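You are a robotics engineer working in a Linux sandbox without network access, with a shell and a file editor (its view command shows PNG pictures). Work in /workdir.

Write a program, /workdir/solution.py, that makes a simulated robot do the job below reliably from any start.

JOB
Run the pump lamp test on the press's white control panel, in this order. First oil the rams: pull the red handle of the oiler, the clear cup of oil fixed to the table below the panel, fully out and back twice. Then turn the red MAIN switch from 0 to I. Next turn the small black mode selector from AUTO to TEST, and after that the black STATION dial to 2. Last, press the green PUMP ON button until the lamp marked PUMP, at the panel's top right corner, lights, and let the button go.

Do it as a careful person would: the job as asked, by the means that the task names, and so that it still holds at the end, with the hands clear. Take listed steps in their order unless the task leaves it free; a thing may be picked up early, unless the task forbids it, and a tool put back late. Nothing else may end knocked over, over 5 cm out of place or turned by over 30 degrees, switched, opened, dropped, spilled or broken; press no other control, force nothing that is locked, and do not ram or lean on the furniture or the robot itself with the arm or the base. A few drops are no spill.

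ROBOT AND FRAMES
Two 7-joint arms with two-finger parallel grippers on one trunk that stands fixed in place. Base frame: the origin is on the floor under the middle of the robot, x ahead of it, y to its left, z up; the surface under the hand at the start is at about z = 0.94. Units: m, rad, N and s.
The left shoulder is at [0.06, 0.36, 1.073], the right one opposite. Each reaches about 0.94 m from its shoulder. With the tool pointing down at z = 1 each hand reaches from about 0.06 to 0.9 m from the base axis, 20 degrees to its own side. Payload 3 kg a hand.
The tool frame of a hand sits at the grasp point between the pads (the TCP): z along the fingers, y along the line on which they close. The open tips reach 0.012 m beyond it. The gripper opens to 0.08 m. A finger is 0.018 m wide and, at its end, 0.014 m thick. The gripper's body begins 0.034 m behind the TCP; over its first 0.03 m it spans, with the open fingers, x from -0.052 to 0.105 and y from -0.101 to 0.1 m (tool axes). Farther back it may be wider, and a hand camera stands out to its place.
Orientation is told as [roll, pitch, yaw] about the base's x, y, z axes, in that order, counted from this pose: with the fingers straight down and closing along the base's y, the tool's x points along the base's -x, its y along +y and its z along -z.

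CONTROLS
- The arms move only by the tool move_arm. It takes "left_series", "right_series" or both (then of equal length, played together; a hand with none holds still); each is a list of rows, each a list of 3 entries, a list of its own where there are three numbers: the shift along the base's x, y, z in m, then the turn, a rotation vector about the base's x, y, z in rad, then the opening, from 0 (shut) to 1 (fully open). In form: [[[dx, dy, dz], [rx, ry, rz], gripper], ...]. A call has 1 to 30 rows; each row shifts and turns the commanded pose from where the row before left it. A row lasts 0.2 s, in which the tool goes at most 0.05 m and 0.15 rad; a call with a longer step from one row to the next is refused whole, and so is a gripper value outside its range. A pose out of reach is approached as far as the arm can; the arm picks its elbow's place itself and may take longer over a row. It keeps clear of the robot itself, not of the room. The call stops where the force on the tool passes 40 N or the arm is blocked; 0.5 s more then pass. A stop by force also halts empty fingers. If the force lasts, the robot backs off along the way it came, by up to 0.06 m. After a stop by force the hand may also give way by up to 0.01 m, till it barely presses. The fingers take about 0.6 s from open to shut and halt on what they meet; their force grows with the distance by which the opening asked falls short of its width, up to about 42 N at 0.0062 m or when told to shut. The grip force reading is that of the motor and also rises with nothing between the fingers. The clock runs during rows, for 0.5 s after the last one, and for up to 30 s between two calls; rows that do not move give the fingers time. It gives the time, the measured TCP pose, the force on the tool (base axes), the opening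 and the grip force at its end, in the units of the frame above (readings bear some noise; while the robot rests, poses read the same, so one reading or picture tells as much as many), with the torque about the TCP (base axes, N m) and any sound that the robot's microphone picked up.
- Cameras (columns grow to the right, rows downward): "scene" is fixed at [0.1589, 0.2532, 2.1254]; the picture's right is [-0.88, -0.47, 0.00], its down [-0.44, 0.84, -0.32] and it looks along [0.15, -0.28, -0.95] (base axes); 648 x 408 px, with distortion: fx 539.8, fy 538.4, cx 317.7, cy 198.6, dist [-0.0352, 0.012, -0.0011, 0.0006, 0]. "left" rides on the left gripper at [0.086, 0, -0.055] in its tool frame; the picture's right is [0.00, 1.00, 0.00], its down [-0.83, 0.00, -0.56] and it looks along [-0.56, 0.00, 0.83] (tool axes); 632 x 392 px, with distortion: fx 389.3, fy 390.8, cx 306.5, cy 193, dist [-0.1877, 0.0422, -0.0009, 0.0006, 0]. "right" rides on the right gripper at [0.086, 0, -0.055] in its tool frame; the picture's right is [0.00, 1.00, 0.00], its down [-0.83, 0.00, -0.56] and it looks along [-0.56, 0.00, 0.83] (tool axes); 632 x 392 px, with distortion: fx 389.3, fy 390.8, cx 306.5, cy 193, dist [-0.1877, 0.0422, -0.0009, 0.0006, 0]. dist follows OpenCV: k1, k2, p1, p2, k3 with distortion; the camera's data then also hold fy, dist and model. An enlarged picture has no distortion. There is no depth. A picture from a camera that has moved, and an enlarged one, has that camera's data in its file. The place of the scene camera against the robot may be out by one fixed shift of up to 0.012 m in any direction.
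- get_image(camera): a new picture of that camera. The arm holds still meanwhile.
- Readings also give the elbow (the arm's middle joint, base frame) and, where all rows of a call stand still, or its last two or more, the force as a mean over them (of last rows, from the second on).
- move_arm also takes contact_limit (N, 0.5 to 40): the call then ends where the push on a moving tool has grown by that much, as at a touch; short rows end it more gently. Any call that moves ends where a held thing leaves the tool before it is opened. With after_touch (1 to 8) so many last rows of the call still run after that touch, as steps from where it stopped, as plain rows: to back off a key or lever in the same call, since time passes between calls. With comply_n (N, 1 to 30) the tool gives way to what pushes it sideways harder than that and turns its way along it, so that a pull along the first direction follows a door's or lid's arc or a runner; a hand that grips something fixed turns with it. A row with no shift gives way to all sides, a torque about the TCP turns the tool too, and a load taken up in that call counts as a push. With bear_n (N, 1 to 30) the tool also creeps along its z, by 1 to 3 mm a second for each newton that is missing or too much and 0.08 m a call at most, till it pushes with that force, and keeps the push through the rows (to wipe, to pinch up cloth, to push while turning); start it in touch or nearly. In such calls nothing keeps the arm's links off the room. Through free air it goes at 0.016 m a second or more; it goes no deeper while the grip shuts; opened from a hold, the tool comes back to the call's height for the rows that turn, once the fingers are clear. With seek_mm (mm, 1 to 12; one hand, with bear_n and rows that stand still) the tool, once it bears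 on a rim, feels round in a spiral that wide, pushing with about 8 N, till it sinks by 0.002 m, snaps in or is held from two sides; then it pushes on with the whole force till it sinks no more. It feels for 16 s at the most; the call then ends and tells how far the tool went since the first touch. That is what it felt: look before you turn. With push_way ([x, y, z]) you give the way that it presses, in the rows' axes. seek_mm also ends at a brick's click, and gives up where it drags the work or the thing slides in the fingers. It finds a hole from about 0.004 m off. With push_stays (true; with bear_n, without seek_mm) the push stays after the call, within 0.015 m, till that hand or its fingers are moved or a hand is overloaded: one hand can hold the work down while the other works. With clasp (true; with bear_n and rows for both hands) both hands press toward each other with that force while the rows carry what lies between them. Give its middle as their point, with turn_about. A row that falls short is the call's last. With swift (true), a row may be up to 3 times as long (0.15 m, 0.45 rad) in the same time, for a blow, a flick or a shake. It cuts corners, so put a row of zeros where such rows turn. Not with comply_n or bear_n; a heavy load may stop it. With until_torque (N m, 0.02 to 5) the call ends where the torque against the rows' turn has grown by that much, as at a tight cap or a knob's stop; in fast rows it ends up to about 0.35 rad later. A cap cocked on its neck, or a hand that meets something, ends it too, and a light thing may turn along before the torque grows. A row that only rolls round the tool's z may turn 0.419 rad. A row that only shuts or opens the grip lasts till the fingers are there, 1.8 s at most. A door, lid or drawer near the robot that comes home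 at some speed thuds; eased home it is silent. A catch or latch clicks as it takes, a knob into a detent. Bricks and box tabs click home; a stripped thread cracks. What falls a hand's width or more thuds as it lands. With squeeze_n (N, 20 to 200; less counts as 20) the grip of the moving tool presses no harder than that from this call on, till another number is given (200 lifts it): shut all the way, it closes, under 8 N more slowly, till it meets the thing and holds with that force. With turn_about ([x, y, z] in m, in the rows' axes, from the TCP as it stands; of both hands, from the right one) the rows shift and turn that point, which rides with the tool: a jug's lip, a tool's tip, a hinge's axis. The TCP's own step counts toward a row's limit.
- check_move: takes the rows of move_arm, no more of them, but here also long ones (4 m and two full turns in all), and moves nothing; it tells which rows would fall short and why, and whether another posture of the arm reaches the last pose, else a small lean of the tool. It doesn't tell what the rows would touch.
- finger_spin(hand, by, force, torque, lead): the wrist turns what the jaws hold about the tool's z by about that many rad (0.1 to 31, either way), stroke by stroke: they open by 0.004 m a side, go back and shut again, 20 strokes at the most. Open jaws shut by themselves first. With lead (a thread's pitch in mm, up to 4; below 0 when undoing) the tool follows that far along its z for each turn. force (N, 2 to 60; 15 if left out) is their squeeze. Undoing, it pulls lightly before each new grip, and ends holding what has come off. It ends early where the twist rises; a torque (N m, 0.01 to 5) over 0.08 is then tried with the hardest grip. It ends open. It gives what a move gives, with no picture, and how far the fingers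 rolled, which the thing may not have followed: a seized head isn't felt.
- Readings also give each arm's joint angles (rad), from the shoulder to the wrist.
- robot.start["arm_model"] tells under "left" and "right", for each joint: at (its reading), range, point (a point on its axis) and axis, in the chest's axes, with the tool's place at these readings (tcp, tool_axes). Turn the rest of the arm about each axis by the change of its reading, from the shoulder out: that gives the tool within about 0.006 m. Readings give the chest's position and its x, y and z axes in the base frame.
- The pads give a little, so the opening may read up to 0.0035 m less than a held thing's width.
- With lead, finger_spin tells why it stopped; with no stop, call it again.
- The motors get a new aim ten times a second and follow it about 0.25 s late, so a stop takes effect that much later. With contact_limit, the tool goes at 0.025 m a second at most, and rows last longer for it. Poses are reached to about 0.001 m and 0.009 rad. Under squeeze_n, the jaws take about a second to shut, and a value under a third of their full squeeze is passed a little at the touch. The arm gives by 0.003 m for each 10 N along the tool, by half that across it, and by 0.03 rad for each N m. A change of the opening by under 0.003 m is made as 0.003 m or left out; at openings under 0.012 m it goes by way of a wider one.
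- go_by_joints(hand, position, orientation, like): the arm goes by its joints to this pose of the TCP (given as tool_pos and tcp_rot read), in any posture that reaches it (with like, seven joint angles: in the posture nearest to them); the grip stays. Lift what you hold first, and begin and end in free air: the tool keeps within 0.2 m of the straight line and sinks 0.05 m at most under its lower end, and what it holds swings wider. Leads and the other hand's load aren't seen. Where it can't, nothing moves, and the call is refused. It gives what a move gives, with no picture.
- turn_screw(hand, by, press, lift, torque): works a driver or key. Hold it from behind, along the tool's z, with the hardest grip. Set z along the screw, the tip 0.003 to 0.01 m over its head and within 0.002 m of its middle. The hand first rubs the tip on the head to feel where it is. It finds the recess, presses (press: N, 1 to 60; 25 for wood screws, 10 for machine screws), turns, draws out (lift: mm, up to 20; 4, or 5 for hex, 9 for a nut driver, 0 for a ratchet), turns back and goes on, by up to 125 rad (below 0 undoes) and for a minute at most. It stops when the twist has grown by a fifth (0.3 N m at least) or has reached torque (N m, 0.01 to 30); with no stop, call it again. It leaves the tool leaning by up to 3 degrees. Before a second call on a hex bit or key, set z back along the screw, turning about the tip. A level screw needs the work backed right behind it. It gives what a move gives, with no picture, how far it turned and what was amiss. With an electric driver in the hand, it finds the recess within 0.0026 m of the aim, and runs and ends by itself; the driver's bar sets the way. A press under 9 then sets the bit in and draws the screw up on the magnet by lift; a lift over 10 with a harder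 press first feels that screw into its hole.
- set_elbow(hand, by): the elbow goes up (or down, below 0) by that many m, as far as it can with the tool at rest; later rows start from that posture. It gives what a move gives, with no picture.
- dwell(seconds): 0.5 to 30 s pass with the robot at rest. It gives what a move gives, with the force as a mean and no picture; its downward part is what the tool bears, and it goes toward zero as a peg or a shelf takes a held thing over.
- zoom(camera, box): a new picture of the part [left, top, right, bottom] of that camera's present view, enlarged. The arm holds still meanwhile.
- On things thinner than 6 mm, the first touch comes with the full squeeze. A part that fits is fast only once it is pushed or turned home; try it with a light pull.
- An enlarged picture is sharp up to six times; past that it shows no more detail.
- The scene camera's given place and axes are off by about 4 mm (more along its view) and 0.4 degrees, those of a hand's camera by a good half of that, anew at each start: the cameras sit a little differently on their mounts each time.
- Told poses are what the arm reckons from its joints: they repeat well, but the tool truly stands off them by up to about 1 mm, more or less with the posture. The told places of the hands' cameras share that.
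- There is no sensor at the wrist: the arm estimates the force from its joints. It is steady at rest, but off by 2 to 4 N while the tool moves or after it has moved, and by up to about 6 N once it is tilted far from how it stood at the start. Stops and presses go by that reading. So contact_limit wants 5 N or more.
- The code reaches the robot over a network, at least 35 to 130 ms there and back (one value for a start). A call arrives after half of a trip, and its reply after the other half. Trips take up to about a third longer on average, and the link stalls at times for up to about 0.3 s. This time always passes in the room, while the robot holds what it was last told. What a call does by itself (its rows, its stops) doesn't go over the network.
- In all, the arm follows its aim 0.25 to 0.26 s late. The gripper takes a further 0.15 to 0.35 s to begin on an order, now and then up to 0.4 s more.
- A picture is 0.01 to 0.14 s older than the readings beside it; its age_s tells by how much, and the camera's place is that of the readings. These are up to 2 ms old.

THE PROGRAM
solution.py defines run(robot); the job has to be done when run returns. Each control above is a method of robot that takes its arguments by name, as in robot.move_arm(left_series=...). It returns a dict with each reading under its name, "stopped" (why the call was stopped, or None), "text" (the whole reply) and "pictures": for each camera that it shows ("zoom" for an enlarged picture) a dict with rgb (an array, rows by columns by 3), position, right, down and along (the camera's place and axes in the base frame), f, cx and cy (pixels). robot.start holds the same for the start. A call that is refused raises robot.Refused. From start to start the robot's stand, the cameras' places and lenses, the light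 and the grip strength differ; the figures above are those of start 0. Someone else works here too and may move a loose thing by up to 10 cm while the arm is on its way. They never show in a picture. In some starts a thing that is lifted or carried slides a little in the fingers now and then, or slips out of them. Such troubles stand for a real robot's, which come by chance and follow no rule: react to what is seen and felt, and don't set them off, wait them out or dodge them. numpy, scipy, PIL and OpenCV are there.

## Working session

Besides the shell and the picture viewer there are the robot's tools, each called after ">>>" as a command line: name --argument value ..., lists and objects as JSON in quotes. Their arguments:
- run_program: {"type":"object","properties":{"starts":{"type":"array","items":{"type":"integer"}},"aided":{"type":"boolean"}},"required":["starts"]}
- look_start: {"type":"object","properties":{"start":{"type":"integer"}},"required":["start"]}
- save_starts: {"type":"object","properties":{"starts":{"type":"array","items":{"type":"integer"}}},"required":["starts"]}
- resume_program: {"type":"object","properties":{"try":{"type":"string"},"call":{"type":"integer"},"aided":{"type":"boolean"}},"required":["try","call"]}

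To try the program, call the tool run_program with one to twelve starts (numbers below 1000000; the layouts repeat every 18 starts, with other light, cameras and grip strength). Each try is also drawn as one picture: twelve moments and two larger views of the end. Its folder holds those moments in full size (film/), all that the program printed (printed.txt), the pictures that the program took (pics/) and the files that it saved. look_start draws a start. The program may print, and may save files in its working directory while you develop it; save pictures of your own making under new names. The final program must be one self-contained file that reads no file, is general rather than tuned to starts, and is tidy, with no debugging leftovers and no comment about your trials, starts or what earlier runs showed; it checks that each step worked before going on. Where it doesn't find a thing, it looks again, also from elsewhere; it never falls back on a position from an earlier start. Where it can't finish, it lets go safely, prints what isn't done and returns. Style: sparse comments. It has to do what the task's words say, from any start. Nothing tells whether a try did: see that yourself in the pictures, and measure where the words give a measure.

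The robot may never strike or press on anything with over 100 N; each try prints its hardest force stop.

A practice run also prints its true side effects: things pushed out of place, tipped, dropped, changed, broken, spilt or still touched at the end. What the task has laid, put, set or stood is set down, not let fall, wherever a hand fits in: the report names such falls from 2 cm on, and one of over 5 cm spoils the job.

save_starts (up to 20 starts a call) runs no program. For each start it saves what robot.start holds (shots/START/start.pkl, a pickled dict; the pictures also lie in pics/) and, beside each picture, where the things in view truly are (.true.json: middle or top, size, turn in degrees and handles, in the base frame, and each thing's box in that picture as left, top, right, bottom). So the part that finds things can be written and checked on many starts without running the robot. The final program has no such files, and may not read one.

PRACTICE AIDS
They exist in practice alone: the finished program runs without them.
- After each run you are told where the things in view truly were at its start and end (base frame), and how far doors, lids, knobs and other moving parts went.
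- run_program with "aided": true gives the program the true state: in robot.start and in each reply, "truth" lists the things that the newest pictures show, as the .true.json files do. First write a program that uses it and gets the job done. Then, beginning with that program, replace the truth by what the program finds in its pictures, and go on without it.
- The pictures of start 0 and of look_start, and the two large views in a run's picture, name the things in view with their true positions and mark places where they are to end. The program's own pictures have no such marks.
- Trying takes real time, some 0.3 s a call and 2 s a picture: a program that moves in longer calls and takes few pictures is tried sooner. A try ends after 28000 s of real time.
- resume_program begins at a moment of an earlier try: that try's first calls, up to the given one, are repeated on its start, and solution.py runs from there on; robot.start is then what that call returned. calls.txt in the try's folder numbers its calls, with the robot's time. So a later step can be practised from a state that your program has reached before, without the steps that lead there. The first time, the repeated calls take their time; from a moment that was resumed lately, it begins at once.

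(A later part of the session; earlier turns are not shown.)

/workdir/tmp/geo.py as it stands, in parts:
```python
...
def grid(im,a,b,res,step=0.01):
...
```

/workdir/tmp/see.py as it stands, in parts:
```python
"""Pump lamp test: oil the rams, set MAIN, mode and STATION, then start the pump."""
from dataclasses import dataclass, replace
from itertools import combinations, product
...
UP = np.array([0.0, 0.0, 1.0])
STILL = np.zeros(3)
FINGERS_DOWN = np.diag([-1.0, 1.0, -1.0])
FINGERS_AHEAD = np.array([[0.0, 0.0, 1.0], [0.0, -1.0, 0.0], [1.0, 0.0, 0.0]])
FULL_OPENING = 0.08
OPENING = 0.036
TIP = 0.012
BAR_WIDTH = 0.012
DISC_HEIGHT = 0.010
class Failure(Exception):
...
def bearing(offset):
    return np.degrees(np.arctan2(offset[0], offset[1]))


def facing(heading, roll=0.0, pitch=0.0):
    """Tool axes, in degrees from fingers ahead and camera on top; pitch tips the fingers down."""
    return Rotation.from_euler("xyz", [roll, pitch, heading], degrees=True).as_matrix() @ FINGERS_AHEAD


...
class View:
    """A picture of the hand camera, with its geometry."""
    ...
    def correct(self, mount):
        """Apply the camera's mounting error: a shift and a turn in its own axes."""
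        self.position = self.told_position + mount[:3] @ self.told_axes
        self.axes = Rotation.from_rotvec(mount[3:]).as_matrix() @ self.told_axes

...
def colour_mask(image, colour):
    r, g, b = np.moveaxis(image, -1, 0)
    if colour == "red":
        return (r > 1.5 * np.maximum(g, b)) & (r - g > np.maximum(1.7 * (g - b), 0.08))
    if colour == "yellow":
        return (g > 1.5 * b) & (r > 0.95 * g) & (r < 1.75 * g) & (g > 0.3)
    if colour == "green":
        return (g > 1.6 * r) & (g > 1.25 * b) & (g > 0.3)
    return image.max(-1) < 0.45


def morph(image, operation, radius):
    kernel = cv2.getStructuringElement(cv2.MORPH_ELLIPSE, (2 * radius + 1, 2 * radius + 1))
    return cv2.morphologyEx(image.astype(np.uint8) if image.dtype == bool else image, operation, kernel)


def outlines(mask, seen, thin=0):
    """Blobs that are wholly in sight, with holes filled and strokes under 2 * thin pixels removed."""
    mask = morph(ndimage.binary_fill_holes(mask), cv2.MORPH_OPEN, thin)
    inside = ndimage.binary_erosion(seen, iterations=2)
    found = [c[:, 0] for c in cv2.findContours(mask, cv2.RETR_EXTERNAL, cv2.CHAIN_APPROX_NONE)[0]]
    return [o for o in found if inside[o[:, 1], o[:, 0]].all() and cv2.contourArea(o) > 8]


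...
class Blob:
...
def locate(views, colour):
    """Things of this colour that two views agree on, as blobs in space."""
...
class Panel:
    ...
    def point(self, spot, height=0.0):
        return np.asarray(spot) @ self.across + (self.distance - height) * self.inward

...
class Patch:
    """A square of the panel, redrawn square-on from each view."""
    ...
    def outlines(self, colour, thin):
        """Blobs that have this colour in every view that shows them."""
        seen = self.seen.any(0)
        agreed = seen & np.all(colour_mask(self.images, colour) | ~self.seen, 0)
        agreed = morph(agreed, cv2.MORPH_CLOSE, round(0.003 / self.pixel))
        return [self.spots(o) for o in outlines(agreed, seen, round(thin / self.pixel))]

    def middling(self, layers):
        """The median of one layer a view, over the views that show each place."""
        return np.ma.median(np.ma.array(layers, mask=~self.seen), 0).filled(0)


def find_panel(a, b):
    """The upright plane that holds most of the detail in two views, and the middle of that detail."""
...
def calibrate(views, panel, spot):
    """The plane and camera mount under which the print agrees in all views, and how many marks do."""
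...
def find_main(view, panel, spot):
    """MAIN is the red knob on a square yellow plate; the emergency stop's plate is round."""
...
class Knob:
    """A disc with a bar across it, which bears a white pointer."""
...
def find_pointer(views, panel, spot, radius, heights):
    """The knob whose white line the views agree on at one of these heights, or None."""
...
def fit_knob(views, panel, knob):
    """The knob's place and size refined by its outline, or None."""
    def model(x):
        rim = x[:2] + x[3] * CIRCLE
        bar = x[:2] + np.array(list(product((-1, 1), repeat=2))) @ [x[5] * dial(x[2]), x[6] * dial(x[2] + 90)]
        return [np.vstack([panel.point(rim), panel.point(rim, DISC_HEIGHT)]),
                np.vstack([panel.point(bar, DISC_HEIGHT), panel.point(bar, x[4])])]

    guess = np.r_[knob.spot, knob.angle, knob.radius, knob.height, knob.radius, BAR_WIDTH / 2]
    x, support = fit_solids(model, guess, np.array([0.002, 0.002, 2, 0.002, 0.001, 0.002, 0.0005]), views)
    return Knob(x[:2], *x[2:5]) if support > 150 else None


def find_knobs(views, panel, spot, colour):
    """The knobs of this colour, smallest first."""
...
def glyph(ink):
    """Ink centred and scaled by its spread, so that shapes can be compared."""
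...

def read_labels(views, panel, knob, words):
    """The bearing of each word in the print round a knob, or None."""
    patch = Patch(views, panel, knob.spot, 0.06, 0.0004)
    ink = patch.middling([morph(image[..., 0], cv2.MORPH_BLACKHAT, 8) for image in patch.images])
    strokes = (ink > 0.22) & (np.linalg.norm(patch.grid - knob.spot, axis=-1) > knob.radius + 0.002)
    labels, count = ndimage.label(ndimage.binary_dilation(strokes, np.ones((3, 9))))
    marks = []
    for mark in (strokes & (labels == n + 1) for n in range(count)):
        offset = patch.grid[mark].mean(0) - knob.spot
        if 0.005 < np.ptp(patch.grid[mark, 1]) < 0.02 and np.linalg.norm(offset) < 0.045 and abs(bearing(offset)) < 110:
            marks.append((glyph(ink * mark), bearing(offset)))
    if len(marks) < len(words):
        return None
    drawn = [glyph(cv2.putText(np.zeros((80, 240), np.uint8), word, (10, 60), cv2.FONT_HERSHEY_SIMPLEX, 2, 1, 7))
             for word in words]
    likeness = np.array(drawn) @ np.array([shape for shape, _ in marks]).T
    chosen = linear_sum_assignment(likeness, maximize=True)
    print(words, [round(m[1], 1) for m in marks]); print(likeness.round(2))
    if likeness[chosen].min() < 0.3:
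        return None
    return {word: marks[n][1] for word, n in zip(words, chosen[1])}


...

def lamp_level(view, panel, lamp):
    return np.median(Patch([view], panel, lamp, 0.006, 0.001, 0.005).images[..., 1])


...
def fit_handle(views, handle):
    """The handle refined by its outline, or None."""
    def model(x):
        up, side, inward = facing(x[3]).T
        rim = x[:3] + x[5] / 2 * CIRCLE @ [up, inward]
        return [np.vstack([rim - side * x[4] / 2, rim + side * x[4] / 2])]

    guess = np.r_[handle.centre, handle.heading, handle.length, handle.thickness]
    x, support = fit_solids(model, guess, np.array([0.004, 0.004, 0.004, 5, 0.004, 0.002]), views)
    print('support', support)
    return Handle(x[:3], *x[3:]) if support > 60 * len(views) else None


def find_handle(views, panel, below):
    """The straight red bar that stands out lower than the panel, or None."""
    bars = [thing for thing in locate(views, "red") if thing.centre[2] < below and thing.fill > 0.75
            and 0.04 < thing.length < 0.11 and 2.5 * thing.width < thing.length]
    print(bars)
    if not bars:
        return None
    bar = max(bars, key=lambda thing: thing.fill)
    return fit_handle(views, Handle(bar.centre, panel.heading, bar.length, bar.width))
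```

View /workdir/tmp/o1.png

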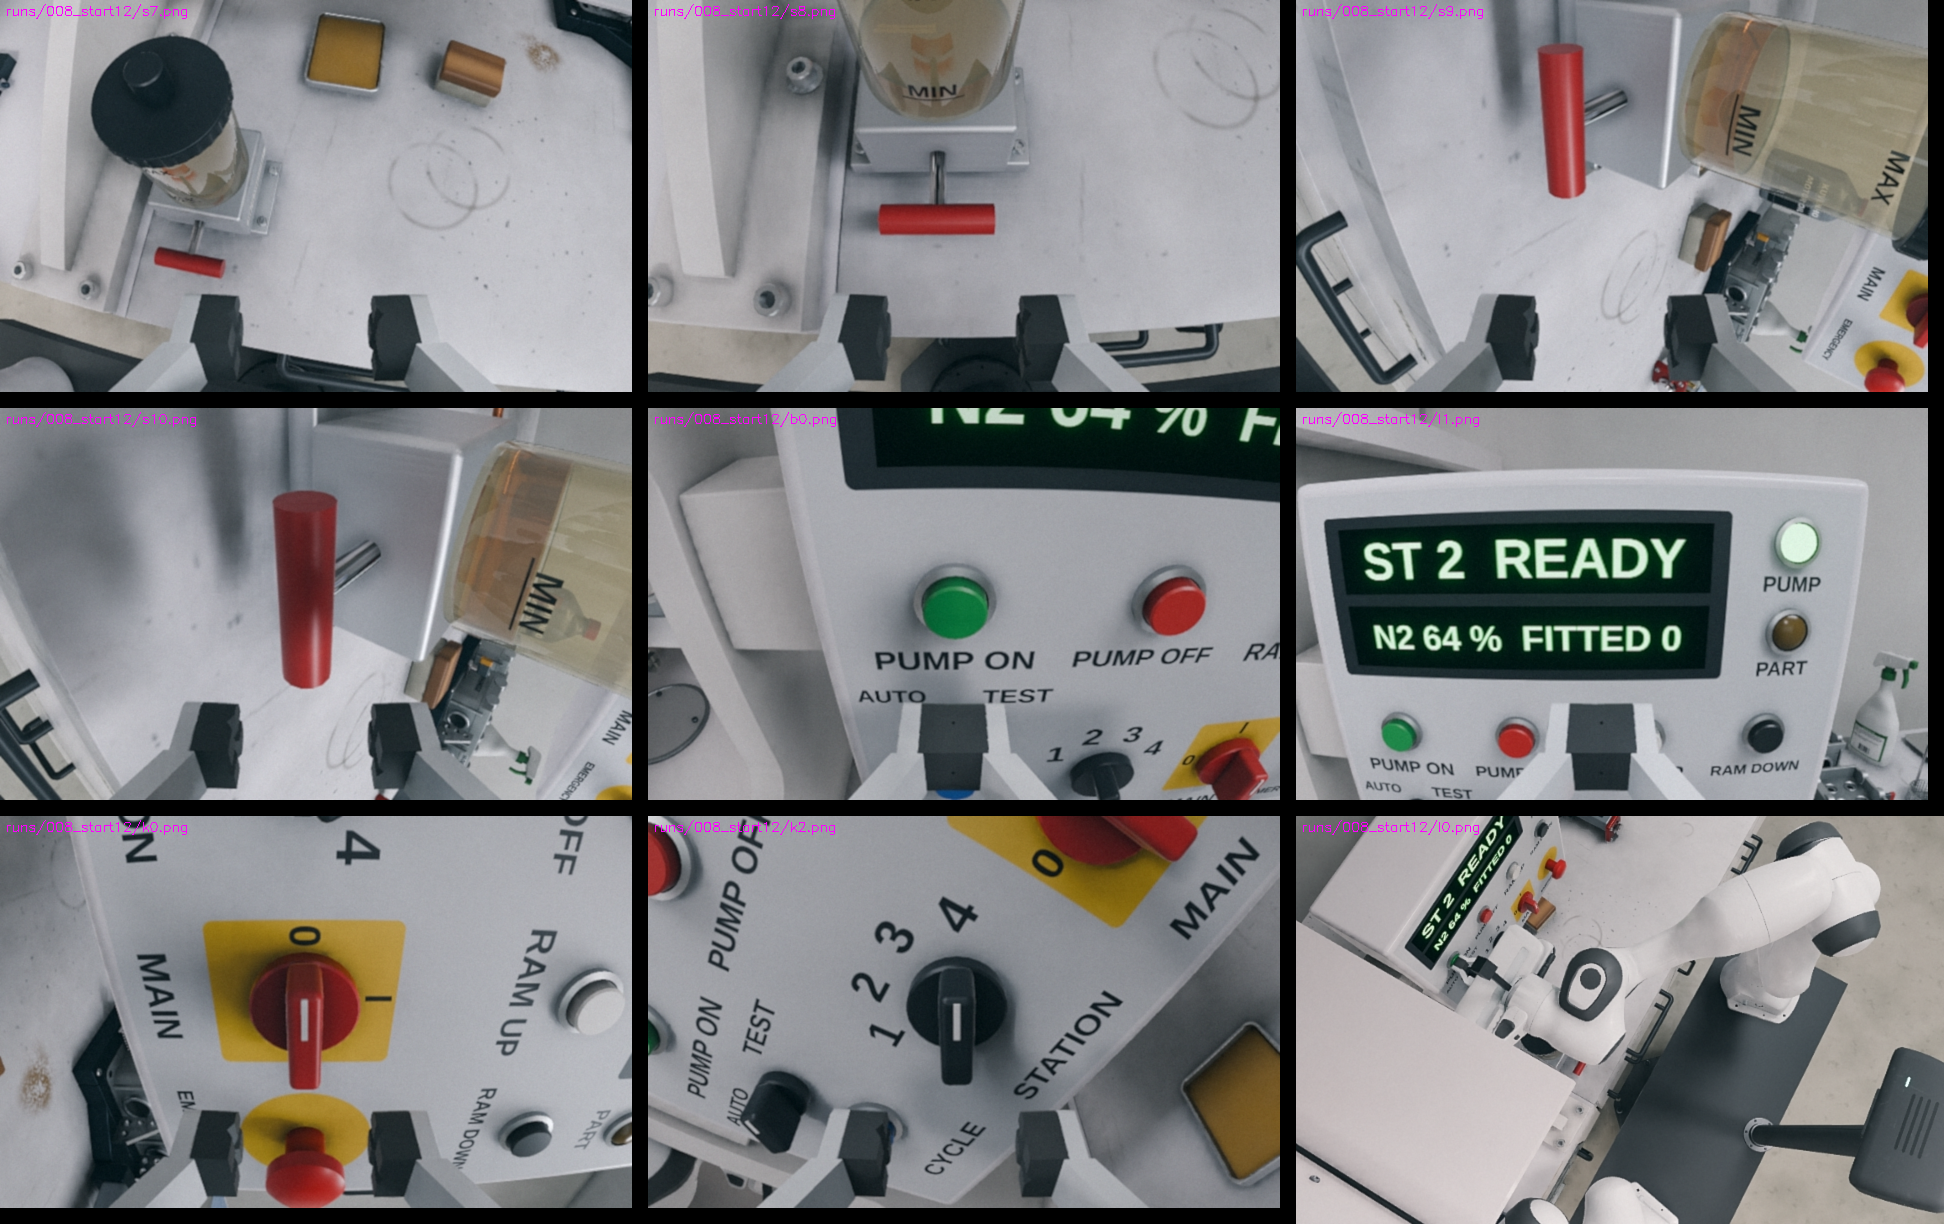

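```bash
cd /workdir/tmp; python3 - <<'E'
s=open('see.py').read()
s=s.replace("return image.max(-1) < 0.45","return image.mean(-1) < 0.42")
a=s.index("def read_labels"); b=s.index("def lamp_level")
s=s[:a]+'''def read_labels(views, panel, spot, radius, words):
    """The bearing of each word in the print round a control, or None."""
    patch = Patch(views, panel, spot, 0.06, 0.0004)
    ink = patch.middling([morph(image[..., 0], cv2.MORPH_BLACKHAT, 8) for image in patch.images])
    strokes = (ink > 0.22) & (np.linalg.norm(patch.grid - spot, axis=-1) > radius + 0.002)
    labels, count = ndimage.label(ndimage.binary_dilation(strokes, np.ones((3, 9))))
    shapes, bearings = [], []
    for mark in (strokes & (labels == n + 1) for n in range(count)):
        offset = patch.grid[mark].mean(0) - spot
        if 0.005 < np.ptp(patch.grid[mark, 1]) < 0.02 and np.linalg.norm(offset) < 0.045:
            shapes.append(glyph(ink * mark))
            bearings.append(bearing(offset))
    if len(shapes) < len(words):
        return None
    drawn = [cv2.putText(np.zeros((80, 240), np.uint8), word, (10, 60), cv2.FONT_HERSHEY_SIMPLEX, 2, 1, 7)
             for word in words]
    likeness = np.array([glyph(word) for word in drawn]) @ np.transpose(shapes)
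    chosen = linear_sum_assignment(likeness, maximize=True)
    note("labels", words, likeness[chosen], np.array(bearings)[chosen[1]])
    if likeness[chosen].min() < 0.55:
        return None
    return {word: bearings[n] for word, n in zip(words, chosen[1])}


def find_settings(views, panel, main):
    """MAIN, the mode selector and the STATION dial, each with the angle to set; or None."""
    def labelled(knobs, *words):
        for knob in knobs:
            if labels := read_labels(views, panel, knob.spot, knob.radius, words):
                return knob, labels
        return None, None

    black = find_knobs(views, panel, main, "dark")
    switch, marks = labelled(find_knobs(views, panel, main, "red"), "0", "I")
    mode, modes = labelled(black, "AUTO", "TEST")
    station, stations = labelled(black[::-1], "1", "2", "3", "4")
    if not (switch and mode and station):
        return None
    # The two words stand wider apart than the selector's two stops.
    return (switch, marks["I"]), (mode, np.copysign(mode.angle, modes["TEST"])), (station, stations["2"])


def find_button(views, panel):
    """The middle of the green button, or None."""
    found = [thing.centre for thing in locate(views, "green")
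             if 0.015 < thing.width < 0.04 and 0 < panel.height(thing.centre) < 0.025]
    return np.median(found, 0) if found else None


def find_lamp(view, panel, spot):
    """The unlit round lens marked PUMP that is nearest to the top right corner, or None."""
    lenses = map(Blob.of, Patch([view], panel, spot, 0.2, 0.0008, 0.005).outlines("dark", 0.005))
    lamps = [lens.centre for lens in lenses if 0.016 < lens.width and lens.length < min(0.04, 1.3 * lens.width)
             and read_labels([view], panel, lens.centre, lens.length / 2 + 0.006, ["PUMP"])]
    return max(lamps, key=np.sum, default=None)


'''+s[b:]
s=s.replace("    print('support', support)\n","    note('handle', x, support, len(views))\n").replace("    print(bars)\n","")
s=s.replace("    return Knob(x[:2], *x[2:5]) if support","    note('knob', x, support, len(views))\n    return Knob(x[:2], *x[2:5]) if support")
s=s.replace("from dataclasses import dataclass, replace","from dataclasses import dataclass")
s+='''

# ---------------------------------------------------------------- the arm

class Hand:
    """The right arm, its gripper and its camera."""

    def __init__(self, robot):
        self.robot, self.state = robot, robot.start
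        self.opening, self.mount = FULL_OPENING, np.zeros(6)

    @property
    def tcp(self):
        return np.array(self.state["right_tool_pos"])

    @property
    def tool(self):
        return Rotation.from_euler("xyz", self.state["right_tcp_rot"]).as_matrix() @ FINGERS_DOWN

    @property
    def width(self):
        return self.state["right_gripper_width"]

    def turn_to(self, tool):
        return Rotation.from_matrix(tool @ self.tool.T).as_rotvec()

    def rows(self, shift=STILL, turn=STILL, step=0.03, **options):
        """Shift and turn the commanded pose. False if the arm was stopped."""
        count = int(max(2, np.ceil(np.linalg.norm(shift) / step), np.ceil(np.linalg.norm(turn) / 0.11)))
        row = [(shift / count).tolist(), (turn / count).tolist(), self.opening / FULL_OPENING]
        for done in range(0, count, 30):
            self.state = self.robot.move_arm(right_series=[row] * min(30, count - done), **options)
            if self.state["stopped"]:
                return False
        return True

    def move(self, position, tool, step=0.03):
        """Go straight to a pose through free air."""
        if not self.rows(position - self.tcp, self.turn_to(tool), step):
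            raise Failure("the hand met something on its way")
        if np.linalg.norm(position - self.tcp) > 0.02 or np.linalg.norm(self.turn_to(tool)) > 0.15:
            raise Failure("a pose is out of reach")

    def open(self, opening=OPENING):
        self.opening = opening
        for _ in range(3):
            self.rows()
            if abs(self.width - opening) < 0.004:
                return
        raise Failure("the gripper does not follow")

    def grasp(self, thickness):
        """Shut by stages, so that the pads land softly. True if they hold something that thick."""
        for self.opening in (thickness + 0.006, thickness + 0.002, thickness - 0.002, 0.0):
            self.rows()
        return self.holds(thickness)

    def holds(self, thickness):
        return abs(self.width - thickness) < 0.005

    def back_off(self, distance):
        self.rows(-distance * self.tool[:, 2], step=0.015)

    def look(self):
        self.rows()
        self.state = self.robot.get_image(camera="right")
        view = View(self.state["pictures"]["right"], self.tcp, self.tool, self.width)
        view.correct(self.mount)
        return view


# ---------------------------------------------------------------- the job

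class LampTest:
    def __init__(self, hand):
        self.hand = hand
        self.panel = self.main = self.settings = self.button = None
        self.views = []

    def stand(self, right, up, off, roll=0.0, pitch=0.0, yaw=0.0):
        """Go to a pose counted from the MAIN switch."""
        self.hand.move(self.panel.point(self.main + [right, up], off), facing(self.panel.heading + yaw, roll, pitch))

    def look_from(self, *pose):
        self.stand(*pose)
        return self.hand.look()

    def locate_panel(self):
        hand, start = self.hand, self.hand.tcp
        hand.open()
        for tilt, swing, rise in ((20, 0, 0), (35, 0, -0.05), (20, 25, 0), (20, -25, 0), (5, 0, 0.04)):
            views = []
            for shift in ([-0.01, 0.02, rise], [-0.02, -0.05, rise - 0.04]):
                hand.move(start + shift, facing(180 + swing, 0, 90 + tilt))
                views.append(hand.look())
            if not (found := find_panel(*views)):
                continue
            panel, _, agreeing = calibrate(views, *found)
            spots = [spot for view in views if (spot := find_main(view, panel, found[1])) is not None]
            note("panel", found[0].heading, found[0].distance, found[1], panel.heading, panel.distance, agreeing, spots)
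            if agreeing > 30 and spots:
                self.panel, self.main = panel, np.mean(spots, 0)
                return views
        raise Failure("the control panel was not found")

    def survey(self):
        first = self.locate_panel()
        # Bring the camera round by the right, where the wrist has room to turn.
        self.stand(0.03, 0.19, 0.22, 0, 90, 270)
        self.stand(0, 0.15, 0.22, 0, 80, 350)
        self.stand(-0.06, 0.12, 0.2, 0, 40, 5)
        for aside, up, back in ((0, 0, 0), (-0.02, 0.02, 0.02), (0.03, 0, 0.04)):
            self.views = [self.look_from(aside - 0.06, up + 0.11, back + 0.17),
                          self.look_from(aside - 0.04, up + 0.08, back + 0.17, 70, 0, 5),
                          self.look_from(aside - 0.12, up + 0.07, back + 0.17, -70, 0, 12)]
            panel, mount, agreeing = calibrate(first + self.views, self.panel, self.main + [-0.06, 0.07])
            note("calibration", panel.heading, panel.distance, mount, agreeing)
            if agreeing < 150:
                continue
            self.panel, self.hand.mount = panel, mount
            self.settings, self.button = find_settings(self.views, panel, self.main), find_button(self.views, panel)
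            note("found", self.settings, self.button)
            if self.settings and self.button is not None:
                return
        raise Failure("the panel's controls were not found")

    def locate_handle(self):
        views = [self.look_from(-0.07, 0.03, 0.27, 0, 50, 10)]
        for right, up, off in ((-0.15, 0.03, 0.28), (-0.11, 0.08, 0.3), (0.02, 0.03, 0.27), (0.1, 0.03, 0.27)):
            views.append(self.look_from(right, up, off, 0, 50, 5))
            if handle := find_handle(views, self.panel, self.main[1]):
                return handle
        raise Failure("the oiler's handle was not found")

    def stroke(self, handle):
        """Pull till the handle stops coming, then lead it home. True if it reached its stop."""
        hand, home, outward = self.hand, self.hand.tcp, -facing(handle.heading)[:, 2]
        rest, out, full = np.array(hand.state["right_wrist_force"]), 0.0, False
        for step in [0.009] + [0.003] * 30:
            free = hand.rows(step * outward, step=0.003)
            before, out = out, (hand.tcp - home) @ outward
            pull = (rest - hand.state["right_wrist_force"]) @ outward
            note("pull", out, pull, hand.width)
            if not hand.holds(handle.thickness):
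                return False
            if not free or pull > 33 or (out > 0.01 and out - before < 0.4 * step):
                full = max(out, before) > 0.01
                break
        for _ in range(6):
            hand.rows(-(out + 0.001) * outward, step=0.005)
            out = (hand.tcp - home) @ outward
            note("back", out, hand.state["right_wrist_force"])
            if out < 0.0005:
                break
        return full and out < 0.003

    def oil_rams(self):
        hand, handle, strokes = self.hand, self.locate_handle(), 0

        def poses():
            # From above and in front, by the bar's right half: the hand clears the table, the rod and the cup.
            _, side, inward = facing(handle.heading).T
            tool = facing(handle.heading, -90, 38)
            hold = handle.centre + 0.3 * handle.length * side
            return (handle.centre - 0.06 * inward + 0.11 * UP), hold - 0.08 * tool[:, 2] + 0.02 * UP, hold, tool

        for _ in range(3):
            above, before, hold, tool = poses()
            hand.move(above, facing(handle.heading, 0, 38))
            views = [hand.look()]
            hand.move(before, tool)
            views.append(hand.look())
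            if not (seen := fit_handle(views, handle) or find_handle(views, self.panel, self.main[1])):
                continue
            handle = seen
            above, before, hold, tool = poses()
            hand.move(hold - 0.045 * tool[:, 2], tool)
            hand.move(hold - 0.001 * tool[:, 2], tool, 0.008)
            if hand.grasp(handle.thickness):
                while strokes < 2 and self.stroke(handle):
                    strokes += 1
            hand.open()
            hand.back_off(0.045)
            hand.move(before, tool)
            if strokes == 2:
                self.stand(-0.06, 0.02, 0.27, -45, 30, 10)
                return
        raise Failure(f"the oiler made {strokes} of 2 strokes")

    def read_pointer(self, knob, roll):
        """The knob's angle, seen from in front of it."""
        for turn, off in ((0, 0.048), (-np.copysign(20, roll), 0.07), (-np.copysign(45, roll), 0.06)):
            self.hand.move(self.panel.point(knob.spot, knob.height + off), facing(self.panel.heading, roll + turn))
            if seen := find_pointer([self.hand.look()], self.panel, knob.spot, knob.radius, [knob.height]):
                note("pointer", seen)
                return seen.angle
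        raise Failure("a knob's pointer is not to be seen")

    def twist(self, knob, start, target):
        hand, panel = self.hand, self.panel
        hand.move(panel.point(knob.spot, knob.height + TIP + 0.01), facing(panel.heading, start))
        hand.move(panel.point(knob.spot, max(knob.height - 0.002, DISC_HEIGHT + TIP + 0.004)),
                  facing(panel.heading, start), 0.006)
        if hand.grasp(BAR_WIDTH):
            for _ in range(3):
                left = hand.turn_to(facing(panel.heading, target)) @ panel.inward
                if abs(left) < 0.06 or hand.rows(turn=left * panel.inward, until_torque=1.0):
                    break
        hand.open()
        hand.back_off(0.04)

    def set_knob(self, which):
        (knob, target), hand, panel = self.settings[which], self.hand, self.panel
        hand.move(panel.point(knob.spot, knob.height + 0.09), facing(panel.heading, knob.angle))
        hand.move(panel.point(knob.spot, knob.height + 0.048), facing(panel.heading, knob.angle))
        knob = fit_knob(self.views + [hand.look()], panel, knob) or knob
        angle = knob.angle
        for _ in range(3):
            self.twist(knob, angle, target)
            angle = self.read_pointer(knob, target)
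            if abs(angle - target) < 6:
                return
        raise Failure(f"the knob stays {abs(angle - target):.0f} degrees from its mark")

    def locate_lamp(self):
        """The lamp, its brightness unlit, and a pose from which it is seen."""
        for pose in ((-0.03, 0.23, 0.16, 0, -20), (0.02, 0.25, 0.2, 0, -20), (0.06, 0.2, 0.16, 0, -25)):
            view = self.look_from(*pose)
            lamp = find_lamp(view, self.panel, self.main + [0.05, 0.22])
            if lamp is not None:
                return lamp, lamp_level(view, self.panel, lamp), pose
        raise Failure("the PUMP lamp was not found")

    def start_pump(self):
        hand, panel, tool = self.hand, self.panel, facing(self.panel.heading)
        spot, height = panel.spot(self.button), panel.height(self.button)
        hand.back_off(0.05)
        lamp, unlit, pose = self.locate_lamp()
        hand.open(0.0)
        for force, seconds in ((9, 1.5), (13, 4), (18, 10)):
            hand.move(panel.point(spot, height + 0.07), tool)
            hand.move(panel.point(spot, height + TIP + 0.018), tool, 0.015)
            if not hand.rows(0.028 * panel.inward, step=0.0015, contact_limit=force):
                hand.state = hand.robot.dwell(seconds=seconds)
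            hand.back_off(0.05)
            level = lamp_level(self.look_from(*pose), panel, lamp)
            note("lamp", lamp, unlit, level)
            if level > max(0.75, 1.7 * unlit):
                return
        raise Failure("the PUMP lamp stays dark")


def run(robot):
    hand = Hand(robot)
    test = LampTest(hand)
    steps = [("find the controls", test.survey),
             ("oil the rams", test.oil_rams),
             ("turn MAIN to I", lambda: test.set_knob(0)),
             ("turn the mode selector to TEST", lambda: test.set_knob(1)),
             ("turn STATION to 2", lambda: test.set_knob(2)),
             ("light the PUMP lamp", test.start_pump)]
    for done, (_, step) in enumerate(steps):
        try:
            step()
        except (Failure, robot.Refused) as reason:
            print(f"Stopped: {reason}. Not done: {'; '.join(name for name, _ in steps[done:])}.")
            hand.opening = max(hand.opening, OPENING)
            hand.rows()
            hand.back_off(0.06)
            return
    print("Done: the rams are oiled, the knobs are set and the PUMP lamp is lit.")
'''
open('main.py','w').write(s)
E
cat > tail.py <<'E'


import pickle, traceback
np.set_printoptions(precision=4, suppress=True, linewidth=220)
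_log = []
def note(*a):
    _log.append(' '.join(('%.4f' % x if isinstance(x, float) else str(x)) for x in a).replace('np.float64', '').replace('array', ''))
_run, _look, _rows = run, Hand.look, Hand.rows
_n = [0]
def look(self):
    v = _look(self)
    pickle.dump(dict(pic=self.state['pictures']['right'], p=self.tcp, R=self.tool, w=self.width, mount=self.mount), open('v%02d.pkl' % _n[0], 'wb'))
    cv2.imwrite('v%02d.png' % _n[0], v.rgb[..., ::-1]); note('view', _n[0]); _n[0] += 1
    return v
def rows(self, shift=STILL, turn=STILL, step=0.03, **o):
    ok = _rows(self, shift, turn, step, **o); l = self.state
    ex = [x for x in l['text'].split('\n') if not x.startswith(('left_', 'right_', 'chest', 'clock', 'truth', 'right joints'))]
    note('  . t', '%.1f' % l['clock'], self.tcp, Rotation.from_matrix(self.tool @ FINGERS_AHEAD.T).as_euler('xyz', degrees=True).round(1), 'F', l['right_wrist_force'], 'T', l['right_wrist_torque'], 'w', self.width, 'g', l['right_grip_force'], 'q', np.round(l['right_joint angles'], 2), '' if ok else 'STOP ' + str(l['stopped']), ex or '')
    return ok
Hand.look, Hand.rows = look, rows
def run(robot):
    try:
        _run(robot)
    finally:
        open('log.txt', 'w').write('\n'.join(_log) + '\n')
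E
cat > mk.sh <<'E'
#!/bin/bash
cd /workdir
if [ "$1" = final ]; then grep -v '^ *note(' tmp/main.py > solution.py; else cat tmp/main.py tmp/tail.py > solution.py; fi
python3 -m py_compile solution.py && wc -l solution.py
E
chmod +x mk.sh; ./mk.sh; python3 -c "
from main import *
print(facing(180,0,90).round(2)); print(facing(180,0,110).round(2)); print(facing(0,0,0))"
```

```text
798 solution.py
[[-1.  0. -0.]
 [ 0.  1.  0.]
 [ 0.  0. -1.]]
[[-0.94  0.    0.34]
 [ 0.    1.   -0.  ]
 [-0.34  0.   -0.94]]
[[ 0.  0.  1.]
 [ 0. -1.  0.]
 [ 1.  0.  0.]]
```

>>> run_program --starts '[18,19,20]'

```text
start 18: the program crashed; ended at 4 s after 4 calls; force stops 0; side effects: none; picture: runs/009_start18/film.png
truly, at the start (base frame, m): oiler handle middle [0.325, 0.08, 0.985], slid to -0.0 (shut 0.0, open 0.035); main switch middle [0.537, -0.116, 1.216], turned to -90.0 degrees (shut -90.0, open 0.0); mode selector middle [0.535, 0.067, 1.265], turned to -40.0 degrees (shut -40.0, open 40.0); station selector middle [0.537, -0.024, 1.216], turned to 60.0 degrees (shut -60.0, open 60.0); pump on button middle [0.544, 0.067, 1.345], slid to -0.0 (shut 0.0, open 0.005); ram up button middle [0.544, -0.116, 1.345], slid to -0.0 (shut 0.0, open 0.005); pump off button middle [0.544, -0.024, 1.345], slid to -0.0 (shut 0.0, open 0.005); ram down button middle [0.544, -0.207, 1.345], slid to -0.0 (shut 0.0, open 0.005); cycle button middle [0.544, 0.067, 1.216], slid to -0.0 (shut 0.0, open 0.005); oiler lid middle [0.4, 0.08, 1.144], turned 0.0 degrees; emergency stop button middle [0.527, -0.207, 1.216], slid to 0.0 (shut 0.0, open 0.008); oil pad tin middle [0.6, -0.03, 0.948], turned 0.0 degrees
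truly, at the end (base frame, m): oiler handle middle [0.325, 0.08, 0.985], slid to -0.0 (shut 0.0, open 0.035); main switch middle [0.537, -0.116, 1.216], turned to -90.0 degrees (shut -90.0, open 0.0); mode selector middle [0.535, 0.067, 1.265], turned to -40.0 degrees (shut -40.0, open 40.0); station selector middle [0.537, -0.024, 1.216], turned to 60.0 degrees (shut -60.0, open 60.0); pump on button middle [0.544, 0.067, 1.345], slid to -0.0 (shut 0.0, open 0.005); pump off button middle [0.544, -0.024, 1.345], slid to -0.0 (shut 0.0, open 0.005); ram up button middle [0.544, -0.116, 1.345], slid to -0.0 (shut 0.0, open 0.005); cycle button middle [0.544, 0.067, 1.216], slid to -0.0 (shut 0.0, open 0.005); ram down button middle [0.544, -0.207, 1.345], slid to -0.0 (shut 0.0, open 0.005); oiler lid middle [0.4, 0.08, 1.144], turned 0.0 degrees; emergency stop button middle [0.527, -0.207, 1.216], slid to 0.0 (shut 0.0, open 0.008); oil pad tin middle [0.6, -0.03, 0.948], turned 0.0 degrees
truly, parts that move: oiler handle slides from 0 (shut) to 35 (open) mm: -0 at the start, -0 to -0 on the way, -0 at the end; main switch turns from -90 (shut) to 0 (open) degrees: -90 at the start, -90 to -90 on the way, -90 at the end; mode selector turns from -40 (shut) to 40 (open) degrees: -40 at the start, -40 to -40 on the way, -40 at the end; station selector turns from -60 (shut) to 60 (open) degrees: 60 at the start, 60 to 60 on the way, 60 at the end; pump on button slides from 0 (shut) to 5 (open) mm: -0 at the start, -0 to -0 on the way, -0 at the end; ram up button slides from 0 (shut) to 5 (open) mm: -0 at the start, -0 to -0 on the way, -0 at the end; pump off button slides from 0 (shut) to 5 (open) mm: -0 at the start, -0 to -0 on the way, -0 at the end; ram down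 button slides from 0 (shut) to 5 (open) mm: -0 at the start, -0 to -0 on the way, -0 at the end
Traceback (most recent call last):
  File "solution.py", line 796, in run
    _run(robot)
    ~~~~^^^^^^^
  File "solution.py", line 766, in run
    step()
    ~~~~^^
  File "solution.py", line 609, in survey
    first = self.locate_panel()
  File "solution.py", line 597, in locate_panel
    views.append(hand.look())
                 ~~~~~~~~~^^
  File "solution.py", line 784, in look
    v = _look(self)
  File "solution.py", line 569, in look
    view = View(self.state["pictures"]["right"], self.tcp, self.tool, self.width)
                                                 ^^^^^^^^
  File "solution.py", line 516, in tcp
    return np.array(self.state["right_tool_pos"])
                    ~~~~~~~~~~^^^^^^^^^^^^^^^^^^
KeyError: 'right_tool_pos'

start 19: the program crashed; ended at 4 s after 4 calls; force stops 0; side effects: none; picture: runs/009_start19/film.png
truly, at the start (base frame, m): oiler handle middle [0.325, 0.03, 0.985], slid to -0.0 (shut 0.0, open 0.035); main switch middle [0.537, -0.166, 1.216], turned to -90.0 degrees (shut -90.0, open 0.0); mode selector middle [0.535, 0.017, 1.265], turned to -40.0 degrees (shut -40.0, open 40.0); station selector middle [0.537, -0.074, 1.216], turned to 60.0 degrees (shut -60.0, open 60.0); pump on button middle [0.544, 0.017, 1.345], slid to -0.0 (shut 0.0, open 0.005); ram up button middle [0.544, -0.166, 1.345], slid to -0.0 (shut 0.0, open 0.005); ram down button middle [0.544, -0.257, 1.345], slid to -0.0 (shut 0.0, open 0.005); pump off button middle [0.544, -0.074, 1.345], slid to -0.0 (shut 0.0, open 0.005); emergency stop button middle [0.527, -0.257, 1.216], slid to 0.0 (shut 0.0, open 0.008); cycle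 button middle [0.544, 0.017, 1.216], slid to -0.0 (shut 0.0, open 0.005); oiler lid middle [0.4, 0.03, 1.144], turned 0.0 degrees
truly, at the end (base frame, m): oiler handle middle [0.325, 0.03, 0.985], slid to -0.0 (shut 0.0, open 0.035); main switch middle [0.537, -0.166, 1.216], turned to -90.0 degrees (shut -90.0, open 0.0); mode selector middle [0.535, 0.017, 1.265], turned to -40.0 degrees (shut -40.0, open 40.0); station selector middle [0.537, -0.074, 1.216], turned to 60.0 degrees (shut -60.0, open 60.0); pump on button middle [0.544, 0.017, 1.345], slid to -0.0 (shut 0.0, open 0.005); ram up button middle [0.544, -0.166, 1.345], slid to -0.0 (shut 0.0, open 0.005); ram down button middle [0.544, -0.257, 1.345], slid to -0.0 (shut 0.0, open 0.005); pump off button middle [0.544, -0.074, 1.345], slid to -0.0 (shut 0.0, open 0.005); emergency stop button middle [0.527, -0.257, 1.216], slid to 0.0 (shut 0.0, open 0.008); cycle button middle [0.544, 0.017, 1.216], slid to -0.0 (shut 0.0, open 0.005); oiler lid middle [0.4, 0.03, 1.144], turned 0.0 degrees
truly, parts that move: oiler handle slides from 0 (shut) to 35 (open) mm: -0 at the start, -0 to -0 on the way, -0 at the end; main switch turns from -90 (shut) to 0 (open) degrees: -90 at the start, -90 to -90 on the way, -90 at the end; mode selector turns from -40 (shut) to 40 (open) degrees: -40 at the start, -40 to -40 on the way, -40 at the end; station selector turns from -60 (shut) to 60 (open) degrees: 60 at the start, 60 to 60 on the way, 60 at the end; pump on button slides from 0 (shut) to 5 (open) mm: -0 at the start, -0 to -0 on the way, -0 at the end; ram up button slides from 0 (shut) to 5 (open) mm: -0 at the start, -0 to -0 on the way, -0 at the end; ram down button slides from 0 (shut) to 5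 (open) mm: -0 at the start, -0 to -0 on the way, -0 at the end; pump off button slides from 0 (shut) to 5 (open) mm: -0 at the start, -0 to -0 on the way, -0 at the end
Traceback (most recent call last):
  File "solution.py", line 796, in run
    _run(robot)
    ~~~~^^^^^^^
  File "solution.py", line 766, in run
    step()
    ~~~~^^
  File "solution.py", line 609, in survey
    first = self.locate_panel()
  File "solution.py", line 597, in locate_panel
    views.append(hand.look())
                 ~~~~~~~~~^^
  File "solution.py", line 784, in look
    v = _look(self)
  File "solution.py", line 569, in look
    view = View(self.state["pictures"]["right"], self.tcp, self.tool, self.width)
                                                 ^^^^^^^^
  File "solution.py", line 516, in tcp
    return np.array(self.state["right_tool_pos"])
                    ~~~~~~~~~~^^^^^^^^^^^^^^^^^^
KeyError: 'right_tool_pos'

start 20: the program crashed; ended at 4 s after 4 calls; force stops 0; side effects: none; picture: runs/009_start20/film.png
truly, at the start (base frame, m): oiler handle middle [0.325, 0.08, 0.985], slid to -0.0 (shut 0.0, open 0.035); main switch middle [0.537, -0.116, 1.216], turned to -90.0 degrees (shut -90.0, open 0.0); mode selector middle [0.535, 0.067, 1.265], turned to -40.0 degrees (shut -40.0, open 40.0); station selector middle [0.537, -0.024, 1.216], turned to 60.0 degrees (shut -60.0, open 60.0); pump on button middle [0.544, 0.067, 1.345], slid to -0.0 (shut 0.0, open 0.005); ram up button middle [0.544, -0.116, 1.345], slid to -0.0 (shut 0.0, open 0.005); pump off button middle [0.544, -0.024, 1.345], slid to -0.0 (shut 0.0, open 0.005); ram down button middle [0.544, -0.207, 1.345], slid to -0.0 (shut 0.0, open 0.005); cycle button middle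 [0.544, 0.067, 1.216], slid to -0.0 (shut 0.0, open 0.005); oiler lid middle [0.4, 0.08, 1.144], turned 0.0 degrees; emergency stop button middle [0.527, -0.207, 1.216], slid to 0.0 (shut 0.0, open 0.008); oil pad tin middle [0.6, -0.03, 0.948], turned 0.0 degrees
truly, at the end (base frame, m): oiler handle middle [0.325, 0.08, 0.985], slid to -0.0 (shut 0.0, open 0.035); main switch middle [0.537, -0.116, 1.216], turned to -90.0 degrees (shut -90.0, open 0.0); mode selector middle [0.535, 0.067, 1.265], turned to -40.0 degrees (shut -40.0, open 40.0); station selector middle [0.537, -0.024, 1.216], turned to 60.0 degrees (shut -60.0, open 60.0); pump on button middle [0.544, 0.067, 1.345], slid to -0.0 (shut 0.0, open 0.005); ram up button middle [0.544, -0.116, 1.345], slid to -0.0 (shut 0.0, open 0.005); pump off button middle [0.544, -0.024, 1.345], slid to -0.0 (shut 0.0, open 0.005); ram down button middle [0.544, -0.207, 1.345], slid to -0.0 (shut 0.0, open 0.005); cycle button middle [0.544, 0.067, 1.216], slid to -0.0 (shut 0.0, open 0.005); oiler lid middle [0.4, 0.08, 1.144], turned 0.0 degrees; emergency stop button middle [0.527, -0.207, 1.216], slid to 0.0 (shut 0.0, open 0.008); oil pad tin middle [0.6, -0.03, 0.948], turned 0.0 degrees
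truly, parts that move: oiler handle slides from 0 (shut) to 35 (open) mm: -0 at the start, -0 to -0 on the way, -0 at the end; main switch turns from -90 (shut) to 0 (open) degrees: -90 at the start, -90 to -90 on the way, -90 at the end; mode selector turns from -40 (shut) to 40 (open) degrees: -40 at the start, -40 to -40 on the way, -40 at the end; station selector turns from -60 (shut) to 60 (open) degrees: 60 at the start, 60 to 60 on the way, 60 at the end; pump on button slides from 0 (shut) to 5 (open) mm: -0 at the start, -0 to -0 on the way, -0 at the end; ram up button slides from 0 (shut) to 5 (open) mm: -0 at the start, -0 to -0 on the way, -0 at the end; pump off button slides from 0 (shut) to 5 (open) mm: -0 at the start, -0 to -0 on the way, -0 at the end; ram down button slides from 0 (shut) to 5 (open) mm: -0 at the start, -0 to -0 on the way, -0 at the end
solution.py:592: UserWarning: Gimbal lock detected. Setting third angle to zero since it is not possible to uniquely determine all angles.
  hand.open()
Traceback (most recent call last):
  File "solution.py", line 796, in run
    _run(robot)
    ~~~~^^^^^^^
  File "solution.py", line 766, in run
    step()
    ~~~~^^
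  File "solution.py", line 609, in survey
    first = self.locate_panel()
  File "solution.py", line 597, in locate_panel
    views.append(hand.look())
                 ~~~~~~~~~^^
  File "solution.py", line 784, in look
    v = _look(self)
  File "solution.py", line 569, in look
    view = View(self.state["pictures"]["right"], self.tcp, self.tool, self.width)
                                                 ^^^^^^^^
  File "solution.py", line 516, in tcp
    return np.array(self.state["right_tool_pos"])
                    ~~~~~~~~~~^^^^^^^^^^^^^^^^^^
KeyError: 'right_tool_pos'
```

```bash
cd /workdir/tmp; python3 - <<'E'
s=open('main.py').read()
s=s.replace('''        self.state = self.robot.get_image(camera="right")
        view = View(self.state["pictures"]["right"], self.tcp, self.tool, self.width)
''','''        picture = self.robot.get_image(camera="right")["pictures"]["right"]
        view = View(picture, self.tcp, self.tool, self.width)
''')
open('main.py','w').write(s)
s=open('tail.py').read()
s=s.replace("pic=self.state['pictures']['right']","pic=_pic[0]").replace("import pickle, traceback","import pickle, warnings\nwarnings.simplefilter('ignore', UserWarning)\n_pic = [0]\n_init = View.__init__\ndef init(self, picture, *a):\n    _pic[0] = picture; _init(self, picture, *a)\nView.__init__ = init")
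open('tail.py','w').write(s)
E
./mk.sh
```

```text
804 solution.py
```

>>> run_program --starts '[21]'

```text
start 21: the program ran to its end; ended at 185 s after 134 calls; force stops 0; side effects: none; picture: runs/010_start21/film.png
truly, at the start (base frame, m): oiler handle middle [0.325, 0.08, 0.985], slid to -0.0 (shut 0.0, open 0.035); main switch middle [0.537, -0.116, 1.216], turned to -90.0 degrees (shut -90.0, open 0.0); mode selector middle [0.535, 0.067, 1.265], turned to -40.0 degrees (shut -40.0, open 40.0); station selector middle [0.537, -0.024, 1.216], turned to 60.0 degrees (shut -60.0, open 60.0); pump on button middle [0.544, 0.067, 1.345], slid to -0.0 (shut 0.0, open 0.005); ram up button middle [0.544, -0.116, 1.345], slid to -0.0 (shut 0.0, open 0.005); ram down button middle [0.544, -0.207, 1.345], slid to -0.0 (shut 0.0, open 0.005); pump off button middle [0.544, -0.024, 1.345], slid to -0.0 (shut 0.0, open 0.005); cycle button middle [0.544, 0.067, 1.216], slid to -0.0 (shut 0.0, open 0.005); emergency stop button middle [0.527, -0.207, 1.216], slid to 0.0 (shut 0.0, open 0.008); oiler lid middle [0.4, 0.08, 1.144], turned 0.0 degrees
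truly, at the end (base frame, m): oiler handle middle [0.325, 0.08, 0.985], slid to -0.0 (shut 0.0, open 0.035); main switch middle [0.537, -0.116, 1.216], turned to -0.2 degrees (shut -90.0, open 0.0); mode selector middle [0.535, 0.067, 1.265], turned to 40.0 degrees (shut -40.0, open 40.0); station selector middle [0.537, -0.024, 1.216], turned to -20.3 degrees (shut -60.0, open 60.0); pump on button middle [0.544, 0.067, 1.345], slid to -0.0 (shut 0.0, open 0.005); ram up button middle [0.544, -0.116, 1.345], slid to -0.0 (shut 0.0, open 0.005); pump off button middle [0.544, -0.024, 1.345], slid to -0.0 (shut 0.0, open 0.005); ram down button middle [0.544, -0.207, 1.345], slid to -0.0 (shut 0.0, open 0.005); emergency stop button middle [0.527, -0.207, 1.216], slid to 0.0 (shut 0.0, open 0.008); cycle button middle [0.544, 0.067, 1.216], slid to -0.0 (shut 0.0, open 0.005); oiler lid middle [0.4, 0.08, 1.144], turned 0.0 degrees
truly, parts that move: oiler handle slides from 0 (shut) to 35 (open) mm: -0 at the start, -0 to 35 on the way, -0 at the end; main switch turns from -90 (shut) to 0 (open) degrees: -90 at the start, -90 to -0.2 on the way, -0.2 at the end; mode selector turns from -40 (shut) to 40 (open) degrees: -40 at the start, -40 to 40 on the way, 40 at the end; station selector turns from -60 (shut) to 60 (open) degrees: 60 at the start, -20.3 to 60 on the way, -20.3 at the end; pump on button slides from 0 (shut) to 5 (open) mm: -0 at the start, -0 to 4.4 on the way, -0 at the end; ram up button slides from 0 (shut) to 5 (open) mm: -0 at the start, -0 to -0 on the way, -0 at the end; ram down button slides from 0 (shut) to 5 (open) mm: -0 at the start, -0 to -0 on the way, -0 at the end; pump off button slides from 0 (shut) to 5 (open) mm: -0 at the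 start, -0 to -0 on the way, -0 at the end
Done: the rams are oiled, the knobs are set and the PUMP lamp is lit.
```

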